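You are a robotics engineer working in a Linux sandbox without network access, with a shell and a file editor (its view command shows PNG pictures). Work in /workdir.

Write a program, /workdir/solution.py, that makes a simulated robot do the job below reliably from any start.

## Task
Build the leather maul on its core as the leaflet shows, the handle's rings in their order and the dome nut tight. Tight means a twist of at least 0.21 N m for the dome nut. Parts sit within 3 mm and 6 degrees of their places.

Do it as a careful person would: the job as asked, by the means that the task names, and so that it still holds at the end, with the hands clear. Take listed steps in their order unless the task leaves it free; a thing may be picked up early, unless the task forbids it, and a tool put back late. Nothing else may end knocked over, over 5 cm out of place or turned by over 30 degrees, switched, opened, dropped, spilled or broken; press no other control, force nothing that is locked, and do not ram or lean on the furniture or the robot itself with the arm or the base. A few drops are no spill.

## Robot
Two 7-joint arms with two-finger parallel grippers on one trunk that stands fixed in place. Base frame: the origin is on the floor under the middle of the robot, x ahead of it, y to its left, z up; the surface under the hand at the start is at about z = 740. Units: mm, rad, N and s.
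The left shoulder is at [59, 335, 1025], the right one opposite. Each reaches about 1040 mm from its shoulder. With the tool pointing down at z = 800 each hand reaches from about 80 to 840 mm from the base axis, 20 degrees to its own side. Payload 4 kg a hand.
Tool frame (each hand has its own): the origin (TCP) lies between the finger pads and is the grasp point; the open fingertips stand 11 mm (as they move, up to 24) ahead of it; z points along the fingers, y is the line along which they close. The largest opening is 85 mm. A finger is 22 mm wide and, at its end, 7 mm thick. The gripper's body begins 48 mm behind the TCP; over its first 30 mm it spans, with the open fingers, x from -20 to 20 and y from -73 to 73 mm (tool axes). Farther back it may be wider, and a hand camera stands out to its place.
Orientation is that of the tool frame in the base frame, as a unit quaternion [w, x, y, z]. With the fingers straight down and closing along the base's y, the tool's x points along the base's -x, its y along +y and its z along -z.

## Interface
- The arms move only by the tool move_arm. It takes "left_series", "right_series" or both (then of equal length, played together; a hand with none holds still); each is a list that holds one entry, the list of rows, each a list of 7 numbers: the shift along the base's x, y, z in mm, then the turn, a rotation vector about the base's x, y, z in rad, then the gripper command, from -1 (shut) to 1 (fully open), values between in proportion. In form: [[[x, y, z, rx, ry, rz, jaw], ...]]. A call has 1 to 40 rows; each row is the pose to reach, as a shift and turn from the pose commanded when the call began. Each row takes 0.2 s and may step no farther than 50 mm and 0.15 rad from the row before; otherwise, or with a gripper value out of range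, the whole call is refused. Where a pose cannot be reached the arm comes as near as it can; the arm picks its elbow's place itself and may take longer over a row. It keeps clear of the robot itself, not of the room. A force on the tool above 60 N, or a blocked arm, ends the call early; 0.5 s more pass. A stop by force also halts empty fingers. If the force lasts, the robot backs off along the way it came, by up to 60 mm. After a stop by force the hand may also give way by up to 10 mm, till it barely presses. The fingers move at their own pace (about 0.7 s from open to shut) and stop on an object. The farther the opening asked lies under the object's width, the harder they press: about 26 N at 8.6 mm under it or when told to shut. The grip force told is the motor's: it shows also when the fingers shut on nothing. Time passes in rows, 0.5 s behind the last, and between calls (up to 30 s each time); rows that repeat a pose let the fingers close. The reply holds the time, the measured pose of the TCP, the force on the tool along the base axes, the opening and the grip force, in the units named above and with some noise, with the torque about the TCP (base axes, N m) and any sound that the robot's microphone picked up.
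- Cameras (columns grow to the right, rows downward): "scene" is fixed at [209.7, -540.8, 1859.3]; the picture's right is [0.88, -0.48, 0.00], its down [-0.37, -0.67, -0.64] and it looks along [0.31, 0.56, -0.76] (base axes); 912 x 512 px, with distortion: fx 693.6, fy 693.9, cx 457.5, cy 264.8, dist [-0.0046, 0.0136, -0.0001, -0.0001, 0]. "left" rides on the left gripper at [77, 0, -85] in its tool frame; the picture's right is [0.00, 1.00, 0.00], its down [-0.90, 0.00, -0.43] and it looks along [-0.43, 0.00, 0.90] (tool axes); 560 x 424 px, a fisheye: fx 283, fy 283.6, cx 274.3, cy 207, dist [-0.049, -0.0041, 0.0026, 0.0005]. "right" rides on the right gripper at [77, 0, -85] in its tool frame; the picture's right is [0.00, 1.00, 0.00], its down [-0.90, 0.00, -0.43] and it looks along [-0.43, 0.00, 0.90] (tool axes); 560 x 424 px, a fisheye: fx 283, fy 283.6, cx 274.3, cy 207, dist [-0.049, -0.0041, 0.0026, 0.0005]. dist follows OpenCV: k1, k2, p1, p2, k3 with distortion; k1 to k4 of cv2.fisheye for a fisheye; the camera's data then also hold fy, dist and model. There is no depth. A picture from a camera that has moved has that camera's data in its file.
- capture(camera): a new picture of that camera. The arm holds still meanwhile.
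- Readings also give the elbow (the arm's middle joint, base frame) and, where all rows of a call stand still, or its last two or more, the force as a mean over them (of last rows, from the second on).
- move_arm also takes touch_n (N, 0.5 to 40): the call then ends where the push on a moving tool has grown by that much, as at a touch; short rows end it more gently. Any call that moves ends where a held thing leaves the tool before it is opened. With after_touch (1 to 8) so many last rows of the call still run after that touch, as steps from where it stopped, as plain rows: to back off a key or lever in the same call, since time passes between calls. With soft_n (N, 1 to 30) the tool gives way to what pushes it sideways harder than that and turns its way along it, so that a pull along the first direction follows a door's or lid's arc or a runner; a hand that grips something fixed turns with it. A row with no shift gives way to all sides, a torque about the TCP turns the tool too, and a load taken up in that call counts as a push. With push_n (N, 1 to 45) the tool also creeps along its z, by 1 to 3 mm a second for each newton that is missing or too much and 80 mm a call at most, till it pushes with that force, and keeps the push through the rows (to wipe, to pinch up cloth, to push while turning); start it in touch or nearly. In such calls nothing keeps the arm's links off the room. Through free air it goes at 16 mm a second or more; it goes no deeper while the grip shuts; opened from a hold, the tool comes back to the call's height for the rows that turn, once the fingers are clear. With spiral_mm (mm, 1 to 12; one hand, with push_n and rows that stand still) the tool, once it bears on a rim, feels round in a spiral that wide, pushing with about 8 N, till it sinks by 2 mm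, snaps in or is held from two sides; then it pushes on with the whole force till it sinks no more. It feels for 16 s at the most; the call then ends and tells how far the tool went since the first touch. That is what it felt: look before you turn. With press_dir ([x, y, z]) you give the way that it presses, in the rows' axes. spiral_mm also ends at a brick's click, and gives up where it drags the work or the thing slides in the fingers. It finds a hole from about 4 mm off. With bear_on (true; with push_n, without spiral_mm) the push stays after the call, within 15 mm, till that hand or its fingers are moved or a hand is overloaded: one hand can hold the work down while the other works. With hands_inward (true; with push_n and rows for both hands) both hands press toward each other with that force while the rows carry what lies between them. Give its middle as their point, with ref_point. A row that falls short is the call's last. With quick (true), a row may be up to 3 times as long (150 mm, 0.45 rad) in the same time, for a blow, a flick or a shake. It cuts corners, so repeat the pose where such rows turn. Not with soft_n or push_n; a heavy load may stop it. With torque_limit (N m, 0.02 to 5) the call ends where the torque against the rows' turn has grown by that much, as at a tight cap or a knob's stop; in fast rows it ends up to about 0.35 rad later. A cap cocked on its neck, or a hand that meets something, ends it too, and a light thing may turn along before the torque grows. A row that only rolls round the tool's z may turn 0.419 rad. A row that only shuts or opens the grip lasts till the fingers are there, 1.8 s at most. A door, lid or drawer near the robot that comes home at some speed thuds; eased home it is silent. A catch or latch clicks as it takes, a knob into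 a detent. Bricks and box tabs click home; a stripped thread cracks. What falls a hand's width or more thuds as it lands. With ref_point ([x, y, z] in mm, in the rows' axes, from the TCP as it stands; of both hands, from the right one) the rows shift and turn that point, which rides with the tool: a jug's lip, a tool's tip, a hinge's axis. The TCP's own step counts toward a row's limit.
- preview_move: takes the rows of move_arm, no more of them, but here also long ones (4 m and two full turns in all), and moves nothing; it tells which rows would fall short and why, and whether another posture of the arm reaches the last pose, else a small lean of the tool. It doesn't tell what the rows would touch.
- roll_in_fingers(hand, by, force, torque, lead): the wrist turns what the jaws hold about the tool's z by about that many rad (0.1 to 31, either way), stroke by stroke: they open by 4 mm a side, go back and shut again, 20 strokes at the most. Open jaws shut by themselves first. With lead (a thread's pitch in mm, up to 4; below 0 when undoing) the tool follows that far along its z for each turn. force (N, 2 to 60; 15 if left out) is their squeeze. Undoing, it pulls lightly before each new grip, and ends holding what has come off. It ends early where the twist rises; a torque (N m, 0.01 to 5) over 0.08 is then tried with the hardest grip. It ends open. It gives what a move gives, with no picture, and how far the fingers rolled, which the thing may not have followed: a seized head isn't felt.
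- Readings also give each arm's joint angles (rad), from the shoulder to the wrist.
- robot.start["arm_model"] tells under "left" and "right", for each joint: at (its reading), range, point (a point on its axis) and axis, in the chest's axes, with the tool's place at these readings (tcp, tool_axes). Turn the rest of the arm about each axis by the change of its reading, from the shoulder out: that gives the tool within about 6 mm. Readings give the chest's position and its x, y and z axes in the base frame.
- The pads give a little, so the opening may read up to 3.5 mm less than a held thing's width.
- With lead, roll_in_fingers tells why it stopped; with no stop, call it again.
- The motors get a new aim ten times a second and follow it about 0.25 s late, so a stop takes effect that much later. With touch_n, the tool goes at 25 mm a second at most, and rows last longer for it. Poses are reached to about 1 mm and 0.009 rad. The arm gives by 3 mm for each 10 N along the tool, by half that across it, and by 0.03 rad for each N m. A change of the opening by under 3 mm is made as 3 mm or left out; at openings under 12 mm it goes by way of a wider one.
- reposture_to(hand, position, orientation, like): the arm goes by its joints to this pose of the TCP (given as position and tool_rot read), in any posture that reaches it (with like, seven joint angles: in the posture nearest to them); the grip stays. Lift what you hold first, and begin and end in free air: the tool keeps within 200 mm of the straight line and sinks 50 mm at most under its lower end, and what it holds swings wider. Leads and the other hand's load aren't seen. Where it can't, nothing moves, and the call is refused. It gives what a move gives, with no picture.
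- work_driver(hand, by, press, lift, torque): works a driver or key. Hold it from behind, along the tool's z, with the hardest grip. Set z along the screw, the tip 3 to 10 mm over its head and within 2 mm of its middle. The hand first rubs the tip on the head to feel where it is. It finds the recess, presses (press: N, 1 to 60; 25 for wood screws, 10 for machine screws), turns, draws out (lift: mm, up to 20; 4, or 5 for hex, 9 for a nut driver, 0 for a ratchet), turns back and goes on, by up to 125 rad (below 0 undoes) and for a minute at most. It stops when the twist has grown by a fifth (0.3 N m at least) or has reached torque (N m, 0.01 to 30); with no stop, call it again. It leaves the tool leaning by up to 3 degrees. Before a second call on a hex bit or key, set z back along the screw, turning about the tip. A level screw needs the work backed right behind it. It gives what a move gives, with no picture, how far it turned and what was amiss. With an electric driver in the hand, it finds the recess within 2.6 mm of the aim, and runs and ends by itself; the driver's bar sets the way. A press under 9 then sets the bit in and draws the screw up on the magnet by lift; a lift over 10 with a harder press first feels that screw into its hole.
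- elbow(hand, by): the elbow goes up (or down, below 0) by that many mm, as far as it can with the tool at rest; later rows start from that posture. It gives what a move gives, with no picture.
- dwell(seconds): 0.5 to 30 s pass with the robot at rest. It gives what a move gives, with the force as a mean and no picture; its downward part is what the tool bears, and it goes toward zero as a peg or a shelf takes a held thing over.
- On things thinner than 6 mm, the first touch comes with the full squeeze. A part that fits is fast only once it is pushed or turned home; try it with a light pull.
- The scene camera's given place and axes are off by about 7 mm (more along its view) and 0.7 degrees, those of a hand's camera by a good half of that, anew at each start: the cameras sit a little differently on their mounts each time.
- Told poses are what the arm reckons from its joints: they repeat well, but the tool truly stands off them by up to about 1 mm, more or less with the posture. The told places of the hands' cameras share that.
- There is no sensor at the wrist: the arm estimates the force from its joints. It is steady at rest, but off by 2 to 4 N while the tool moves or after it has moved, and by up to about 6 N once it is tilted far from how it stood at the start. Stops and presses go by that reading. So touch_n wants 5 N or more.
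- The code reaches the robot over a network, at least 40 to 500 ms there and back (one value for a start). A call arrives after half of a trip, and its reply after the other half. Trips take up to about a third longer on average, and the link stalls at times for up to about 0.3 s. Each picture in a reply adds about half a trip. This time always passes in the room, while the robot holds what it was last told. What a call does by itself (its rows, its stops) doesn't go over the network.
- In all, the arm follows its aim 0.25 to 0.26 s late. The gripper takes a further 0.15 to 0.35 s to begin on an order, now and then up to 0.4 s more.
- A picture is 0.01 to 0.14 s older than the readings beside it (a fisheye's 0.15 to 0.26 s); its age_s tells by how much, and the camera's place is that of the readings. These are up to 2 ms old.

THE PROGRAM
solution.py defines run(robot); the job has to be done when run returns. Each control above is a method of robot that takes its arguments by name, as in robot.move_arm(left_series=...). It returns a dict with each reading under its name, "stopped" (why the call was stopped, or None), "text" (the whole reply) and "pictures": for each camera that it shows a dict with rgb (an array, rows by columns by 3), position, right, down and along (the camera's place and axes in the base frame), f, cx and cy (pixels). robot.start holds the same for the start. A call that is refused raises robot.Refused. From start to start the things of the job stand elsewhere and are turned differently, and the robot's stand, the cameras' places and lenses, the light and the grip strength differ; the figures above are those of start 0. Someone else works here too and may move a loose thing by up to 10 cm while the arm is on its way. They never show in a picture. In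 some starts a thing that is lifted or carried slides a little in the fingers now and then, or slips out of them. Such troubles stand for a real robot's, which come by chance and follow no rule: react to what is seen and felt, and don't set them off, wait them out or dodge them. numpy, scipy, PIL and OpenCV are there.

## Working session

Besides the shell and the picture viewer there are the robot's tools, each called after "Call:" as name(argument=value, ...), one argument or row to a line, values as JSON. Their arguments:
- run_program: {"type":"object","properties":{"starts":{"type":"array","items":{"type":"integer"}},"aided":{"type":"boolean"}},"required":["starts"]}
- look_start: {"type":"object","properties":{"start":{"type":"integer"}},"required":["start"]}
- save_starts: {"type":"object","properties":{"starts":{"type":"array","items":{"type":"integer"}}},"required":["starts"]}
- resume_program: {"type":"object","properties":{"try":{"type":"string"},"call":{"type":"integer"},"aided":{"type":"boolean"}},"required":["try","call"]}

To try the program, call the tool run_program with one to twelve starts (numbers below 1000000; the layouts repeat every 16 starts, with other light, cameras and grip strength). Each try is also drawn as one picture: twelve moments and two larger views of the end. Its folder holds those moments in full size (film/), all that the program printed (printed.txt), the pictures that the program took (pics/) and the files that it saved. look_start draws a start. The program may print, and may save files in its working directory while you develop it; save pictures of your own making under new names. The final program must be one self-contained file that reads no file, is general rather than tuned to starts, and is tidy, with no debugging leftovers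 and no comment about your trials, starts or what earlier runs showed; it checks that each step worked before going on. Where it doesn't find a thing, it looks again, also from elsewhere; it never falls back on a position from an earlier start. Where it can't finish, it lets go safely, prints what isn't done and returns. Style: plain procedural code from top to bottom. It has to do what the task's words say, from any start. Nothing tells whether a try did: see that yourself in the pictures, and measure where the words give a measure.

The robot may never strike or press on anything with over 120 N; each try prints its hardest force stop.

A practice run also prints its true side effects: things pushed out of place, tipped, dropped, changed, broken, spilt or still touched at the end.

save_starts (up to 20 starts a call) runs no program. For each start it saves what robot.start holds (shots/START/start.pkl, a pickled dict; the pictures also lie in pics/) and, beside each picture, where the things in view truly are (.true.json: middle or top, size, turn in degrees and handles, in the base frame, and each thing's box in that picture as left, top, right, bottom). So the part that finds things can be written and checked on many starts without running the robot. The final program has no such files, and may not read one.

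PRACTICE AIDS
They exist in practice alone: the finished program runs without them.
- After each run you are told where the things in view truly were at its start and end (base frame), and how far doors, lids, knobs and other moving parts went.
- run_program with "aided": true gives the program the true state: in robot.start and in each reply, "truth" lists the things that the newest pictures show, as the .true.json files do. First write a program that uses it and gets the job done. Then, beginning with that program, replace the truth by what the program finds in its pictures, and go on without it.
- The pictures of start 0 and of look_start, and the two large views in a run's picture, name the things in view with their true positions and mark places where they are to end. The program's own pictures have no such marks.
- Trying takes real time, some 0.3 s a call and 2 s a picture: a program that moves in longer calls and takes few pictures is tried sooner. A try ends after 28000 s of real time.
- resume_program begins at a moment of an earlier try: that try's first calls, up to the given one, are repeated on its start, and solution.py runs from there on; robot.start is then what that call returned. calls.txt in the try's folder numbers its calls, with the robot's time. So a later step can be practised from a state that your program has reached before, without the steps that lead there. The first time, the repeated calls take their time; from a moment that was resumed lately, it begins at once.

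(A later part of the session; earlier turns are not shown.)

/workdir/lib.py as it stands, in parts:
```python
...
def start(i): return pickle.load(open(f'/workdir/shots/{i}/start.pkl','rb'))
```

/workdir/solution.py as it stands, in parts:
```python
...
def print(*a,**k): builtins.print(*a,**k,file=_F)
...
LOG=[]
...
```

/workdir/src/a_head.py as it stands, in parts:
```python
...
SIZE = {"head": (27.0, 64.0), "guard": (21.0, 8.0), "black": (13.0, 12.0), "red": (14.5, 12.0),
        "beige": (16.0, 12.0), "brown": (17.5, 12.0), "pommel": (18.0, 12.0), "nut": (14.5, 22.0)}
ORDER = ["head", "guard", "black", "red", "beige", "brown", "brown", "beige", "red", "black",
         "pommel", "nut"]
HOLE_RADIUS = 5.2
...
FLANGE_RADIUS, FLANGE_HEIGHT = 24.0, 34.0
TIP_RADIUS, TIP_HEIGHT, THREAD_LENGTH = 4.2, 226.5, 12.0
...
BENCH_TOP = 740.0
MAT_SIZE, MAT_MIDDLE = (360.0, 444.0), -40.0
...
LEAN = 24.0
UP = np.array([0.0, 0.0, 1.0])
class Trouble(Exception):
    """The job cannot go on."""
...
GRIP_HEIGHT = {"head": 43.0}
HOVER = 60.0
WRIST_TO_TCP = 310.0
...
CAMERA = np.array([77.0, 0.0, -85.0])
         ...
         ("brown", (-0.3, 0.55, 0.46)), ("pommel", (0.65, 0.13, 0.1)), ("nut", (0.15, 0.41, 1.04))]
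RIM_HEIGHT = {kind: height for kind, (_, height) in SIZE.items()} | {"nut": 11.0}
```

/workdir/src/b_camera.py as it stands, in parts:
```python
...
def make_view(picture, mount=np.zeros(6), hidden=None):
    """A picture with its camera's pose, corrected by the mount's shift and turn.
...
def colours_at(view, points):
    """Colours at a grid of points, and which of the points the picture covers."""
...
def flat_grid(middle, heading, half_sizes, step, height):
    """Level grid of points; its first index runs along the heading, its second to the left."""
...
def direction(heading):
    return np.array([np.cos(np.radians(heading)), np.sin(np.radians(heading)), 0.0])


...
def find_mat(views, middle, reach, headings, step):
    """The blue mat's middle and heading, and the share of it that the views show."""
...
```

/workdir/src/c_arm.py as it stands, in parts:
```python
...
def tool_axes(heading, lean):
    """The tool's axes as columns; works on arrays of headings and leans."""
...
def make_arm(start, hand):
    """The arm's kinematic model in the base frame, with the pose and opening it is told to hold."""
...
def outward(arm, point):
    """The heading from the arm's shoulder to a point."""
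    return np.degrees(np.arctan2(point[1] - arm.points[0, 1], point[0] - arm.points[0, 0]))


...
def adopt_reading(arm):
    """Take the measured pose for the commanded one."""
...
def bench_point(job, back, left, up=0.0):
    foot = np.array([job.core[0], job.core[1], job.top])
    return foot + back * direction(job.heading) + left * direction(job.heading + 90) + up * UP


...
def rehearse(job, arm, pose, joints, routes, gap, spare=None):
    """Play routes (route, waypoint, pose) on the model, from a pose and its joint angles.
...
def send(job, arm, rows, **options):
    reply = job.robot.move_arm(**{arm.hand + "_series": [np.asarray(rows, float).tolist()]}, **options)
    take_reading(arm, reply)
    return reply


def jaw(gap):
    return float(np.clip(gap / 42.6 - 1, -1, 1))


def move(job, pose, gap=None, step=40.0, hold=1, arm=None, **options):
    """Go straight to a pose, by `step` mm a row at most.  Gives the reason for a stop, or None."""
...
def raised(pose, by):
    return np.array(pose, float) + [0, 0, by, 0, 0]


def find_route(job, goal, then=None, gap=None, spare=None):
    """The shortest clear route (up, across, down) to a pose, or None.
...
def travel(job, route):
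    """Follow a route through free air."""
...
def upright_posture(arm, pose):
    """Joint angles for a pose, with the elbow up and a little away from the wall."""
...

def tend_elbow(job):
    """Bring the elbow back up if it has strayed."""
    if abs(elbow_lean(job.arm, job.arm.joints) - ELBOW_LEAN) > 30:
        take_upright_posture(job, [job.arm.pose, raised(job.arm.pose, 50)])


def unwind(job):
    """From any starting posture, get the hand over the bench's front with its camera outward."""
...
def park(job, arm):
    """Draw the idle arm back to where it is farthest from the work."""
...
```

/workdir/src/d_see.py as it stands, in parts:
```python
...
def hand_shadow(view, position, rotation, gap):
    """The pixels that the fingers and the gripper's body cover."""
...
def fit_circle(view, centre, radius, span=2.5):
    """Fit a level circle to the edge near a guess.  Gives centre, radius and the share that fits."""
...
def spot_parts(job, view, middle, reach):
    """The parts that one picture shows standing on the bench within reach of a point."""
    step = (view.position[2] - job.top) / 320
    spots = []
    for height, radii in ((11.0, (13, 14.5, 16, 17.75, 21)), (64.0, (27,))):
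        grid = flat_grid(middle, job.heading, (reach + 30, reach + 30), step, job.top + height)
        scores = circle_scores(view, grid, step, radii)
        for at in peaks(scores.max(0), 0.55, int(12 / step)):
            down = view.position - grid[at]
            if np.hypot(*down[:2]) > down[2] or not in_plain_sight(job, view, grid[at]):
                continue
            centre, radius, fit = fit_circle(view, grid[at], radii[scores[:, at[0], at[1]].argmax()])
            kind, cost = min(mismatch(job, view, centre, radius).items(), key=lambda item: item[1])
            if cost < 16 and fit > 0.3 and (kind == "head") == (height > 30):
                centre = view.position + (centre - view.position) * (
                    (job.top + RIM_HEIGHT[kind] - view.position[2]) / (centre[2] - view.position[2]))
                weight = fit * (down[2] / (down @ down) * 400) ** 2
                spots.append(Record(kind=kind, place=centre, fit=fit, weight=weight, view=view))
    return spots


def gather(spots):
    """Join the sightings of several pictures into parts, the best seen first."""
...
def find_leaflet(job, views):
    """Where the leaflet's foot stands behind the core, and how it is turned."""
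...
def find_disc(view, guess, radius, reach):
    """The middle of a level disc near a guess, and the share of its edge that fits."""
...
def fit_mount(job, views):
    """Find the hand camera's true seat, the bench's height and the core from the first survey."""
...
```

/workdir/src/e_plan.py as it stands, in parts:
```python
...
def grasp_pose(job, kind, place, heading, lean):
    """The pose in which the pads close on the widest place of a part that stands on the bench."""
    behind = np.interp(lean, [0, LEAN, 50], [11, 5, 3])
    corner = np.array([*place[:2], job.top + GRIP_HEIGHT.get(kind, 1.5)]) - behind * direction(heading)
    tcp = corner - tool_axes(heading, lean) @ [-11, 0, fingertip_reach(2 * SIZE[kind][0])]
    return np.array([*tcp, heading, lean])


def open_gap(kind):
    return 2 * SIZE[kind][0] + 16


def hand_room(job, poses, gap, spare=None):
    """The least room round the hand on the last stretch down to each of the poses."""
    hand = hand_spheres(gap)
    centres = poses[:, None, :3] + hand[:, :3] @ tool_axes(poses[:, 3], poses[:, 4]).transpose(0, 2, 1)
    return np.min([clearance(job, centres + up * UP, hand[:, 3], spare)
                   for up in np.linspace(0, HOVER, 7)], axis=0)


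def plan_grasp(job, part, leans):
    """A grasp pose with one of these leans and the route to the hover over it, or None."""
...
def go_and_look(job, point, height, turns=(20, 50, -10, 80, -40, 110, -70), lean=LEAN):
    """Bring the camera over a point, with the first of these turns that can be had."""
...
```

```bash
cd /workdir && sed -i 's/{"nut": 11.0}/{"nut": 15.0}/; s/^HOVER = 60.0/HOVER = 70.0/' src/a_head.py && python - <<'E'
s=open('src/d_see.py').read()
s=s.replace('''            if cost < 16 and fit > 0.3 and (kind == "head") == (height > 30):''','''            if kind == "head" and find_disc(view, centre, HOLE_RADIUS, 2)[1] < 0.6:
                continue
            if cost < 16 and fit > 0.3 and (kind == "head") == (height > 30):''')
open('src/d_see.py','w').write(s)
E
cat > src/f_work.py <<'E'


# ---------------------------------------------------------------- looking round

def look(job):
    arm = job.arm
    view = make_view(job.robot.capture(camera=arm.hand)["pictures"][arm.hand], job.mount)
    view.hidden = hand_shadow(view, arm.position, arm.rotation, arm.opening)
    return view


def look_round(job, stations, **how):
    """Pictures from over these places (back, left, camera height)."""
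    views = []
    for back, left, height in stations:
        if go_and_look(job, bench_point(job, back, left), height, **how):
            views.append(look(job))
            tend_elbow(job)
    return views


def list_parts(job, views):
    """Note the loose parts that the pictures show, as many of each kind as there should be."""
    spots = [spot for view in views for spot in spot_parts(job, view, bench_point(job, 0, 0), 290)]
    job.parts = []
    for part in gather(spots):
        if sum(other.kind == part.kind for other in job.parts) < ORDER[len(job.built):].count(part.kind):
            job.parts.append(part)


def survey(job):
    """Look over the whole bench, from other places than last time."""
    job.surveys += 1
    job.arm.gap = 85.0
    shift = 40 * direction(100 * job.surveys)
    list_parts(job, look_round(job, [station + shift for station in STATIONS]))


def get_ready(job):
    """Find the workplace, choose the arm, calibrate its camera and find the core and the parts."""
    views = [make_view(picture) for picture in job.robot.start["pictures"].values()]
    middle, heading, share = find_mat(views, (500, 0), 700, np.arange(-90, 90, 3), 8)
    middle, job.heading, share = find_mat(views, middle, 30, heading + np.arange(-4, 4.1, 0.5), 3)
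    job.core = (middle - MAT_MIDDLE * direction(job.heading))[:2]
    job.arm, idle = sorted((make_arm(job.robot.start, hand) for hand in ("left", "right")),
                           key=lambda arm: np.linalg.norm(arm.points[0, :2] - job.core))
    park(job, idle)
    unwind(job)
    views = look_round(job, STATIONS)
    views += look_round(job, [(70, 0, 350)], turns=(0, 20), lean=0)
    views += look_round(job, [(0, 70, 350)], turns=(90, 70), lean=0)
    views += look_round(job, [(0, -60, 350)], turns=(-60, -40), lean=0)
    views += look_round(job, [(0, 40, 370), (0, -40, 370)])
    mat = flat_grid(bench_point(job, MAT_MIDDLE, 0), job.heading, (150, 190), 4, job.top)
    job.mat_colour = np.median(np.vstack([rgb[seen] for rgb, seen in
                                          (colours_at(view, mat) for view in views)]), axis=0)
    job.leaflet = find_leaflet(job, views)
    fit_mount(job, views)
    views = [make_view(view.picture, job.mount, view.hidden) for view in views]
    job.leaflet = find_leaflet(job, views)
    list_parts(job, views)
    job.way = choose_way(job)
    job.tip = find_tip(job)


def choose_way(job):
    """The hand's heading at the core: the one that leaves the joints the most room."""
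    arm, best = job.arm, []
    for turn in (20, 40, 0, 60, -20, 80):
        heading = outward(arm, job.core) + turn
        high, low = (np.array([*bench_point(job, 0, 0, up), heading, LEAN]) for up in (310, 105))
        _, margin, _ = rehearse(job, arm, high, upright_posture(arm, high), low[None, None], arm.gap)
        best.append((min(margin[0], 0.25), -len(best), heading))
    return max(best)[2]


def go_to(job, pose):
    route = find_route(job, pose)
    if route is None:
        tend_elbow(job, 10)
        route = find_route(job, pose)
    if route is None:
        raise Trouble("there is no clear way for the arm")
    travel(job, route)


def home(job):
    return np.array([*bench_point(job, 0, 0, 305), job.way, LEAN])


def find_tip(job):
    """The middle of the core's tip, from four sides, as the hand sees it when it works there."""
    tip = bench_point(job, 0, 0, TIP_HEIGHT)
    found = []
    for side in range(4):
        camera = tip + 28 * direction(job.way + 90 * side) + 148 * UP
        go_to(job, np.array([*camera - tool_axes(job.way, LEAN) @ CAMERA, job.way, LEAN]))
        view = look(job)
        centre, fit = find_disc(view, tip, TIP_RADIUS, 4)
        NOTE('tip', side, centre - tip, fit)
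        if fit > 0.4:
            found.append(centre)
    if len(found) < 2:
        raise Trouble("the core's tip is not to be seen")
    return np.mean(found, axis=0)


# ---------------------------------------------------------------- picking up and putting down

def holds(job, kind):
    return -4.5 < job.arm.opening - 2 * SIZE[kind][0] < 2


def work_fingers(job, gap):
    job.arm.gap = gap
    send(job, job.arm, [[0, 0, 0, 0, 0, 0, jaw(gap)]] * 4)


def let_go(job, kind):
    work_fingers(job, max(open_gap(kind), job.arm.opening + 8))
    job.arm.load, job.held = np.zeros((0, 4)), None


def sight_part(job, part):
    """Look at a part from close by.  False if it is no longer where it was."""
    spots = spot_parts(job, look(job), part.place, 80)
    there = False
    for spot in spots:
        if spot.kind == part.kind and np.linalg.norm(spot.place - part.place) < 10:
            part.place, there = spot.place, True
        elif spot.fit > 0.6 and all(np.linalg.norm((spot.place - other.place)[:2]) > 15
                                    for other in job.parts):
            job.parts.append(spot)
    return there


def grasp(job, part, plan):
    """Pick a part up to the hover height.  False if it is not in the hand then."""
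    arm, (pose, route) = job.arm, plan
    arm.gap = open_gap(part.kind)
    travel(job, route)
    if not sight_part(job, part):
        survey(job)
        return False
    pose = grasp_pose(job, part.kind, part.place, *pose[3:])
    if hand_room(job, pose[None], arm.gap, part)[0] < 0:
        return False
    move(job, raised(pose, HOVER - 15), step=15)
    stopped = move(job, pose, step=5, touch_n=10)
    if stopped and arm.position[2] > pose[2] + 3:
        travel(job, [raised(pose, HOVER)])
        survey(job)
        return False
    work_fingers(job, 0)
    hang = arm.position[2] - job.top
    if not holds(job, part.kind):
        let_go(job, part.kind)
        travel(job, [raised(pose, HOVER)])
        survey(job)
        return False
    job.parts = [other for other in job.parts if other is not part]
    radius, height = SIZE[part.kind]
    foot = np.array([*part.place[:2], job.top])
    job.held = Record(kind=part.kind, foot=(foot - arm.position) @ tool_axes(*arm.pose[3:]))
    arm.load = np.array([[*(foot + up * UP - arm.position) @ tool_axes(*arm.pose[3:]), radius + 3]
                         for up in ((12, 32, 52) if part.kind == "head" else (height / 2,))])
    move(job, raised(pose, HOVER), step=15)
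    return True


def free_place(job, kind, lean):
    """A pose in which to set the held part down where the hand can take it again as it needs to."""
    places = [bench_point(job, back, left) for back in range(-190, 120, 30)
              for left in range(-190, 191, 30) if np.hypot(back, left) > 110]
    room = [min([np.linalg.norm((place - part.place)[:2]) for part in job.parts] + [90])
            for place in places]
    reach = [np.linalg.norm((place - job.arm.points[0])[:2]) for place in places]
    for index in np.argsort(abs(np.array(reach) - 560) / 5 - room)[:12]:
        part = Record(kind=kind, place=places[index])
        plan = plan_grasp(job, part, [lean])
        if plan and plan_grasp(job, part, [working_lean(kind)]):
            return part, plan
    raise Trouble("there is no free place on the mat")


def working_lean(kind):
    return 0.0 if kind == "nut" else LEAN


def put_down(job):
    """Set the held part on a free place of the mat."""
    kind, load = job.held.kind, job.arm.load
    part, (pose, route) = free_place(job, kind, round(job.arm.pose[4]))
    travel(job, route)
    move(job, raised(pose, 20), step=10)
    move(job, raised(pose, -1), step=3, touch_n=7)
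    let_go(job, kind)
    move(job, raised(pose, HOVER), step=15)
    part.place[2] += RIM_HEIGHT[kind]
    job.parts.append(part)


def fetch(job, kind):
    """Get a part of this kind into the hand, with the lean that its fitting needs."""
    for _ in range(8):
        parts = [part for part in job.parts if part.kind == kind]
        for leans in ([working_lean(kind)], OTHER_LEANS):
            plans = ((part, plan_grasp(job, part, leans)) for part in parts)
            part, plan = next(((part, plan) for part, plan in plans if plan), (None, None))
            if plan:
                break
        if not plan:
            survey(job)
        elif grasp(job, part, plan):
            if plan[0][4] == working_lean(kind):
                return
            put_down(job)
    raise Trouble(f"the {kind} part could not be picked up")


def clear_round_core(job):
    """Move aside the parts that the growing stack would put out of the hand's reach."""
    for index, kind in enumerate(ORDER):
        for part in [part for part in job.parts if part.kind == kind]:
            if index and np.linalg.norm(part.place[:2] - job.core) < 115:
                job.built = ORDER[:-1]
                plan = plan_grasp(job, part, [working_lean(kind)] + OTHER_LEANS)
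                job.built = []
                plan = None if plan else plan_grasp(job, part, [LEAN] + OTHER_LEANS)
                if plan and grasp(job, part, plan):
                    put_down(job)


# ---------------------------------------------------------------- threading a part on

def seat(job):
    """The height of the top of the stack."""
    return job.top + FLANGE_HEIGHT + sum(SIZE[kind][1] for kind in job.built)


def held_foot(job):
    """Where the middle of the held part's underside is."""
    return job.arm.position + tool_axes(*job.arm.pose[3:]) @ job.held.foot


def foot_pose(job, point, lean=LEAN):
    """The pose at the core that brings the held part's underside to a point."""
    return np.array([*point - tool_axes(job.way, lean) @ job.held.foot, job.way, lean])


def measure_in_hand(job):
    kind = job.held.kind
    view = look(job)
    view.hidden = None
    guess = held_foot(job) + RIM_HEIGHT[kind] * UP
    centre, fit = find_disc(view, guess, SIZE[kind][0], 4)
    hole, hfit = find_disc(view, guess, HOLE_RADIUS, 4)
    A = np.array([direction(job.way), direction(job.way + 90)])
    NOTE('in hand', kind, A @ (centre - guess), fit, fit_circle(view, centre, SIZE[kind][0], 1)[1], 'hole', A @ (hole - guess), hfit)
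    if fit > 0.4:
        job.held.foot = job.held.foot + (centre - guess) @ tool_axes(*job.arm.pose[3:])


def feel_for_hole(job, push):
    arm = job.arm
    reply = send(job, arm, [[0, 0, 0, 0, 0, 0, jaw(arm.gap)]] * 2, push_n=push, spiral_mm=4,
                 press_dir=[0, 0, -1])
    adopt_reading(arm)


def thread_on(job):
    """Lead the held part down the core to its seat and let go."""
    arm, kind = job.arm, job.held.kind
    go_to(job, foot_pose(job, job.tip + 12 * UP - 60 * direction(job.way)))
    if not holds(job, kind):
        return False
    measure_in_hand(job)
    move(job, foot_pose(job, job.tip + 12 * UP), step=15)
    move(job, foot_pose(job, job.tip + 4 * UP), step=4)
    aim = foot_pose(job, job.tip)
    NOTE('aim error', arm.position[:2] - aim[:2])
    past = job.tip[2] - THREAD_LENGTH - 5
    for _ in range(4):
        if held_foot(job)[2] < past + 1:
            break
        if move(job, raised(arm.pose, past - held_foot(job)[2]), step=1.5, touch_n=7):
            NOTE('touch at', held_foot(job)[2] - job.tip[2])
            feel_for_hole(job, 8)
            NOTE('after spiral', held_foot(job) - job.tip)
    else:
        return False
    lowest = max(seat(job), job.tip[2] - BRACKET_CLEAR + (held_foot(job) - arm.position)[2])
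    for _ in range(3):
        if held_foot(job)[2] > lowest + 2:
            stopped = move(job, raised(arm.pose, lowest + 0.5 - held_foot(job)[2]), step=5, touch_n=12)
            NOTE('slid', held_foot(job)[2] - seat(job), stopped)
    let_go(job, kind)
    move(job, raised(arm.pose, job.tip[2] + 45 - arm.pose[2]), step=25)
    look(job)
    return True


def run(robot):
    job = Record(robot=robot, top=BENCH_TOP, built=[], parts=[], held=None, idle_arm=([], []),
                 leaflet=(170.0, 0.0), mount=np.zeros(6), surveys=0)
    get_ready(job)
    clear_round_core(job)
    for kind in ORDER[:-1]:
        fetch(job, kind)
        if not thread_on(job):
            raise Trouble("failed")
        job.built.append(kind)
        tend_elbow(job)
    finish(job)
E
cat >> src/a_head.py <<'E'
STATIONS = np.array([(-120, 110, 400), (-120, -110, 400), (60, -110, 390), (60, 110, 390)], float)
OTHER_LEANS = [0.0, 12.0, -10.0, 24.0, 36.0, 48.0, -20.0]
BRACKET_CLEAR = 117.0
E
python - <<'E'
s=open('/workdir/src/c_arm.py').read()
s=s.replace('def tend_elbow(job):','def tend_elbow(job, leeway=30):').replace('ELBOW_LEAN) > 30:','ELBOW_LEAN) > leeway:')
open('/workdir/src/c_arm.py','w').write(s)
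E
cat > src/z_dev.py <<'E'


# ---- dev hooks
import pickle, builtins, traceback, sys
np.set_printoptions(precision=2,suppress=True,linewidth=200)
_F=open("dbg.txt","w",buffering=1);LOG=[];_J={}
def NOTE(*a): builtins.print('[%d %.0fs]'%(_J.get('n',0),_J.get('t',0)),*[round(x,2) if isinstance(x,float) else x for x in a],file=_F)
class Spy:
    def __init__(s,r): s.r=r;s.start=r.start;s.Refused=r.Refused
    def __getattr__(s,name):
        def call(**k):
            _J['n']=_J.get('n',0)+1
            try: r=getattr(s.r,name)(**k)
            except s.Refused as e: NOTE('REFUSED',name,e);_J['n']-=1;raise
            _J['t']=r.get('time',_J.get('t',0));job=_J.get('job')
            if name=='capture':
                a=job.arm
                LOG.append(dict(n=_J['n'],tag=[f.name for f in traceback.extract_stack()[-5:-1]],picture=r['pictures'][k['camera']],truth=r.get('truth'),position=a.position,rotation=a.rotation,pose=a.pose,joints=a.joints,gap=a.opening,held=job.held and Record(**vars(job.held)),built=list(job.built)))
            elif r.get('stopped') or 'spiral_mm' in k or name not in('move_arm','reposture_to'):
                h=job.arm.hand;NOTE('   ',name,{a:b for a,b in k.items() if 'series' not in a},'|',' '.join(l for l in r['text'].split('\n') if not l.startswith(('left_','right_','time','chest')))[:420],'F',r[h+'_contact_force'],'M',r[h+'_moment'],'gap',r[h+'_finger_gap'],'z',r[h+'_position'])
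            return r
        return call
def _wrap(name):
    f=globals()[name]
    def g(job,*a,**k):
        _J['job']=job;NOTE('>',name,*[x if isinstance(x,str) else (x.kind,x.place) if hasattr(x,'place') else x[0] if isinstance(x,tuple) else '' for x in a])
        r=f(job,*a,**k)
        if r is not None: NOTE('<',name,r,'gap',job.arm.opening)
        return r
    globals()[name]=g
for _n in ('get_ready','survey','grasp','put_down','thread_on','finish','screw_on','stack_check','recover'):
    if _n in globals(): _wrap(_n)
_run=run
def run(robot):
    try: _run(Spy(robot))
    finally:
        job=_J['job'];pickle.dump(dict(log=LOG,job={k:v for k,v in vars(job).items() if k not in('robot','parts')},parts=[(p.kind,p.place) for p in job.parts]),open('log.pkl','wb'))
E
cat > src/g_nut.py <<'E'


def finish(job):
    fetch(job, "nut")
    go_to(job, foot_pose(job, job.tip + 12 * UP - 60 * direction(job.way), 0))
    measure_in_hand(job)
    move(job, foot_pose(job, job.tip + 12 * UP, 0), step=15)
    look(job)
E
cat > mk.sh <<'E'
cd /workdir; cat src/a_head.py src/b_camera.py src/c_arm.py src/d_see.py src/e_plan.py src/f_work.py src/g_nut.py > solution.py
[ "$1" = final ] || cat src/z_dev.py >> solution.py
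python -m py_compile solution.py
E
sh mk.sh
```

```text
(no output)
```

Call:
run_program(
  starts=[0,4],
  aided=true,
)

```text
start 0: the program crashed; ended at 325 s after 170 calls; force stops 0; side effects: maul ring is still touched; picture: runs/012_start0/film.png
truly, at the start (base frame, mm): nylon maul head middle [826.0, 240.0, 772.0], turned -132.0 degrees; brass guard middle [546.0, 33.0, 744.0], turned 29.0 degrees; black leather ring middle [675.0, -23.0, 746.0], turned -68.0 degrees; red leather ring middle [508.0, 134.0, 746.0], turned 125.0 degrees; beige leather ring middle [420.0, 353.0, 746.0], turned -65.0 degrees; brown leather ring middle [521.0, 207.0, 746.0], turned -165.0 degrees; brown leather ring middle [792.0, 157.0, 746.0], turned 58.0 degrees; beige leather ring middle [536.0, 370.0, 746.0], turned 82.0 degrees; red leather ring middle [428.0, 40.0, 746.0], turned 102.0 degrees; black leather ring middle [732.0, 201.0, 746.0], turned 27.0 degrees; steel pommel middle [711.0, 117.0, 746.0], turned -19.0 degrees; dome nut middle [623.0, 45.0, 751.0], turned 148.0 degrees; brass k type middle [488.0, -120.0, 751.0], turned -90.0 degrees; brass i type middle [488.0, -175.0, 751.0], turned -90.0 degrees
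truly, at the end (base frame, mm): nylon maul head middle [638.0, 170.0, 806.0], turned -136.0 degrees; brass guard middle [639.0, 170.0, 842.0], turned 35.0 degrees; black leather ring middle [638.0, 170.0, 852.0], turned -41.0 degrees; red leather ring middle [638.0, 170.0, 864.0], turned 82.0 degrees; beige leather ring middle [639.0, 170.0, 961.0], turned 169.0 degrees; brown leather ring middle [638.0, 170.0, 888.0], turned 135.0 degrees; brown leather ring middle [638.0, 170.0, 900.0], turned 46.0 degrees; beige leather ring middle [638.0, 170.0, 876.0], turned 0.0 degrees; red leather ring middle [428.0, 40.0, 746.0], turned 102.0 degrees; black leather ring middle [732.0, 201.0, 746.0], turned 27.0 degrees; steel pommel middle [711.0, 117.0, 746.0], turned -19.0 degrees; dome nut middle [623.0, 45.0, 751.0], turned 148.0 degrees; brass w type middle [648.0, -120.0, 751.0], turned -90.0 degrees; brass r type middle [568.0, -120.0, 751.0], turned -90.0 degrees; brass k type middle [488.0, -120.0, 751.0], turned -90.0 degrees; maul leaflet middle [1007.0, 152.0, 873.0], turned -95.0 degrees
Traceback (most recent call last):
  File "solution.py", line 1099, in run
    try: _run(Spy(robot))
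         ~~~~^^^^^^^^^^^^
  File "solution.py", line 1053, in run
    raise Trouble("failed")
<run_path>.Trouble: failed

start 4: the program ran to its end; ended at 446 s after 235 calls; force stops 0; side effects: maul nut is still touched; picture: runs/012_start4/film.png
truly, at the start (base frame, mm): nylon maul head middle [478.0, 129.0, 772.0], turned -109.0 degrees; brass guard middle [698.0, 149.0, 744.0], turned 12.0 degrees; black leather ring middle [589.0, -47.0, 746.0], turned -12.0 degrees; red leather ring middle [692.0, 305.0, 746.0], turned -128.0 degrees; beige leather ring middle [696.0, -55.0, 746.0], turned -131.0 degrees; brown leather ring middle [588.0, 324.0, 746.0], turned -111.0 degrees; brown leather ring middle [429.0, -56.0, 746.0], turned -132.0 degrees; beige leather ring middle [371.0, 197.0, 746.0], turned -126.0 degrees; red leather ring middle [564.0, 37.0, 746.0], turned -4.0 degrees; black leather ring middle [450.0, 285.0, 746.0], turned 63.0 degrees; steel pommel middle [710.0, 71.0, 746.0], turned -110.0 degrees; dome nut middle [442.0, 15.0, 751.0], turned 59.0 degrees; brass k type middle [438.0, -120.0, 751.0], turned -90.0 degrees; brass i type middle [438.0, -175.0, 751.0], turned -90.0 degrees; brass r type middle [518.0, -120.0, 751.0], turned -90.0 degrees
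truly, at the end (base frame, mm): nylon maul head middle [588.0, 170.0, 806.0], turned -142.0 degrees; brass guard middle [588.0, 170.0, 842.0], turned 10.0 degrees; black leather ring middle [588.0, 170.0, 935.0], turned 27.0 degrees; red leather ring middle [588.0, 169.0, 864.0], turned -122.0 degrees; beige leather ring middle [588.0, 170.0, 911.0], turned -85.0 degrees; brown leather ring middle [588.0, 170.0, 888.0], turned -143.0 degrees; brown leather ring middle [588.0, 169.0, 899.0], turned -14.0 degrees; beige leather ring middle [588.0, 170.0, 876.0], turned 129.0 degrees; red leather ring middle [588.0, 170.0, 923.0], turned 29.0 degrees; black leather ring middle [588.0, 169.0, 852.0], turned -19.0 degrees; steel pommel middle [588.0, 170.0, 947.0], turned -84.0 degrees; dome nut middle [589.0, 170.0, 989.0], turned 102.0 degrees; maul leaflet middle [916.0, 160.0, 873.0], turned -77.0 degrees; brass w type middle [598.0, -120.0, 751.0], turned -90.0 degrees; brass r type middle [518.0, -120.0, 751.0], turned -90.0 degrees; brass k type middle [438.0, -120.0, 751.0], turned -90.0 degrees
```

```bash
cd /workdir; cut -c1-330 runs/012_start0/dbg.txt | grep -v "> grasp\|< grasp\|> thread" | sed "s/move_arm //" | head -70; echo; cut -c1-150 runs/012_start4/dbg.txt | grep -v "> grasp\|< grasp\|> thread\|move_arm\|< thread"
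```

```text
[0 0s] > get_ready
[27 57s] tip 0 [-0.39 -0.62  0.  ] 0.86
[29 59s] tip 1 [-0.11 -0.71  0.  ] 1.0
[31 60s] tip 2 [0.21 0.13 0.  ] 0.68
[33 61s] tip 3 [-0.12  0.24  0.  ] 0.81
[44 80s] in hand head [-0.84  0.25] 0.83 27.06 hole [-0.94  0.31] 1.0
[46 83s] aim error [-0.19 -0.04]
[48 94s] slid 9.8 None
[51 98s] < thread_on True gap 70.0
[61 114s] in hand guard [ 1.07 -0.73] 0.94 21.12 hole [ 0.86 -0.77] 1.0
[63 117s] aim error [0.   0.06]
[65 126s] slid 0.7 None
[68 130s] < thread_on True gap 58.0
[77 145s] in hand black [-0.64 -0.13] 0.56 12.87 hole [-1.04 -0.19] 0.76
[79 148s] aim error [0.08 0.43]
[81 157s] slid 0.7 None
[84 161s] < thread_on True gap 42.4
[94 176s] in hand red [0.56 0.46] 0.57 14.54 hole [0.22 0.39] 0.88
[96 179s] aim error [-0.29  0.05]
[97 183s]     {'touch_n': 7} | left joints allow a turn about the tool's z of: [4.189, -3.491] stopped in row 15 (left hand): the force on the tool changed by as much as was asked; the commanded pose now lies on the row's line, as far along as the tool got F [0.5, -0.8, 2.1] M [0.0, 0.31, 0.0] gap 28.4 z [632.5, 169.2, 
[97 183s] touch at -11.5
[98 194s]     {'push_n': 8, 'spiral_mm': 4, 'press_dir': [0, 0, -1]} | left joints allow a turn about the tool's z of: [4.363, -3.491] the left tool went since the first touch: [0.0, 0.3, -80.1] F [0.5, -1.6, 0.3] M [0.32, 0.15, 0.13] gap 28.4 z [632.8, 169.3, 902.2]
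[98 194s] after spiral [  0.81  -0.27 -91.58]
[99 196s] slid 0.62 None
[102 200s] < thread_on True gap 45.2
[112 217s] in hand beige [1.25 0.17] 0.53 16.45 hole [0.49 0.27] 1.0
[114 220s] aim error [ 0.37 -0.14]
[116 228s] slid 0.7 None
[119 232s] < thread_on True gap 48.0
[128 248s] in hand brown [0.99 0.28] 0.53 17.31 hole [0.77 0.24] 0.9
[130 250s] aim error [0.21 0.05]
[132 258s] slid 0.1 None
[135 261s] < thread_on True gap 51.6
[147 280s] in hand brown [-0.18  0.18] 0.56 17.54 hole [-0.61  0.16] 0.86
[149 283s] aim error [-0.6   0.05]
[151 290s] slid 0.2 None
[154 294s] < thread_on True gap 51.6
[164 314s] in hand beige [-0.19  0.17] 0.67 15.95 hole [-0.11  0.13] 1.0
[166 317s] aim error [-0.55 -0.76]
[170 325s] < thread_on False gap 30.8

[0 0s] > get_ready
[29 70s] tip 0 [-0.76 -0.43  0.  ] 0.85
[31 71s] tip 1 [-0.59 -1.16  0.  ] 0.75
[33 73s] tip 2 [ 0.28 -0.21  0.  ] 0.88
[35 74s] tip 3 [-0.46 -0.1   0.  ] 0.85
[44 88s] in hand head [-0.29  0.5 ] 0.72 27.12 hole [-0.48  0.51] 1.0
[46 92s] aim error [-1.12  0.08]
[47 95s] touch at -11.1
[48 106s] after spiral [  0.33  -0.14 -91.12]
[49 110s] slid 8.78 None
[63 132s] in hand guard [0.36 0.26] 0.83 21.08 hole [0.06 0.31] 1.0
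[65 135s] aim error [0.35 0.  ]
[67 144s] slid 0.4 None
[80 166s] in hand black [-2.06  0.92] 0.68 12.78 hole [-0.55  0.74] 0.46
[82 170s] aim error [-0.12 -0.09]
[84 179s] slid 0.6 None
[98 200s] in hand red [-0.08  0.62] 0.71 14.51 hole [-0.42  0.61] 0.81
[100 204s] aim error [0.25 0.07]
[102 212s] slid 0.4 None
[114 234s] in hand beige [-2.16  1.07] 0.53 16.35 hole [-2.91  1.3 ] 1.0
[116 237s] aim error [0.18 0.  ]
[118 245s] slid 0.5 None
[133 267s] in hand brown [-1.22  1.26] 0.68 17.46 hole [-1.53  1.31] 0.82
[135 270s] aim error [0.29 0.03]
[137 278s] slid 0.3 None
[149 301s] in hand brown [-1.04  0.47] 0.74 17.43 hole [-1.3   0.57] 0.82
[151 304s] aim error [ 0.18 -0.12]
[153 311s] slid 0.4 None
[165 330s] in hand beige [1.4  0.55] 0.54 16.18 hole [0.84 0.69] 1.0
[167 334s] aim error [ 0.59 -0.19]
[169 340s] slid -0.1 None
[182 359s] in hand red [0.74 1.08] 0.69 14.41 hole [0.44 1.1 ] 0.82
[184 362s] aim error [0.66 0.09]
[186 368s] slid 0.5 None
[198 387s] in hand black [0.77 0.4 ] 0.65 12.93 hole [0.45 0.37] 0.72
[200 390s] aim error [ 0.7  -0.47]
[202 395s] slid 0.4 None
[217 417s] in hand pommel [0.74 0.4 ] 0.85 18.13 hole [0.61 0.43] 1.0
[219 420s] aim error [-0.    0.41]
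[221 425s] slid 0.6 None
[224 428s] > finish
[233 444s] in hand nut [0.34 0.73] 0.58 14.37 hole [-4.67 -2.1 ] 0.39
```

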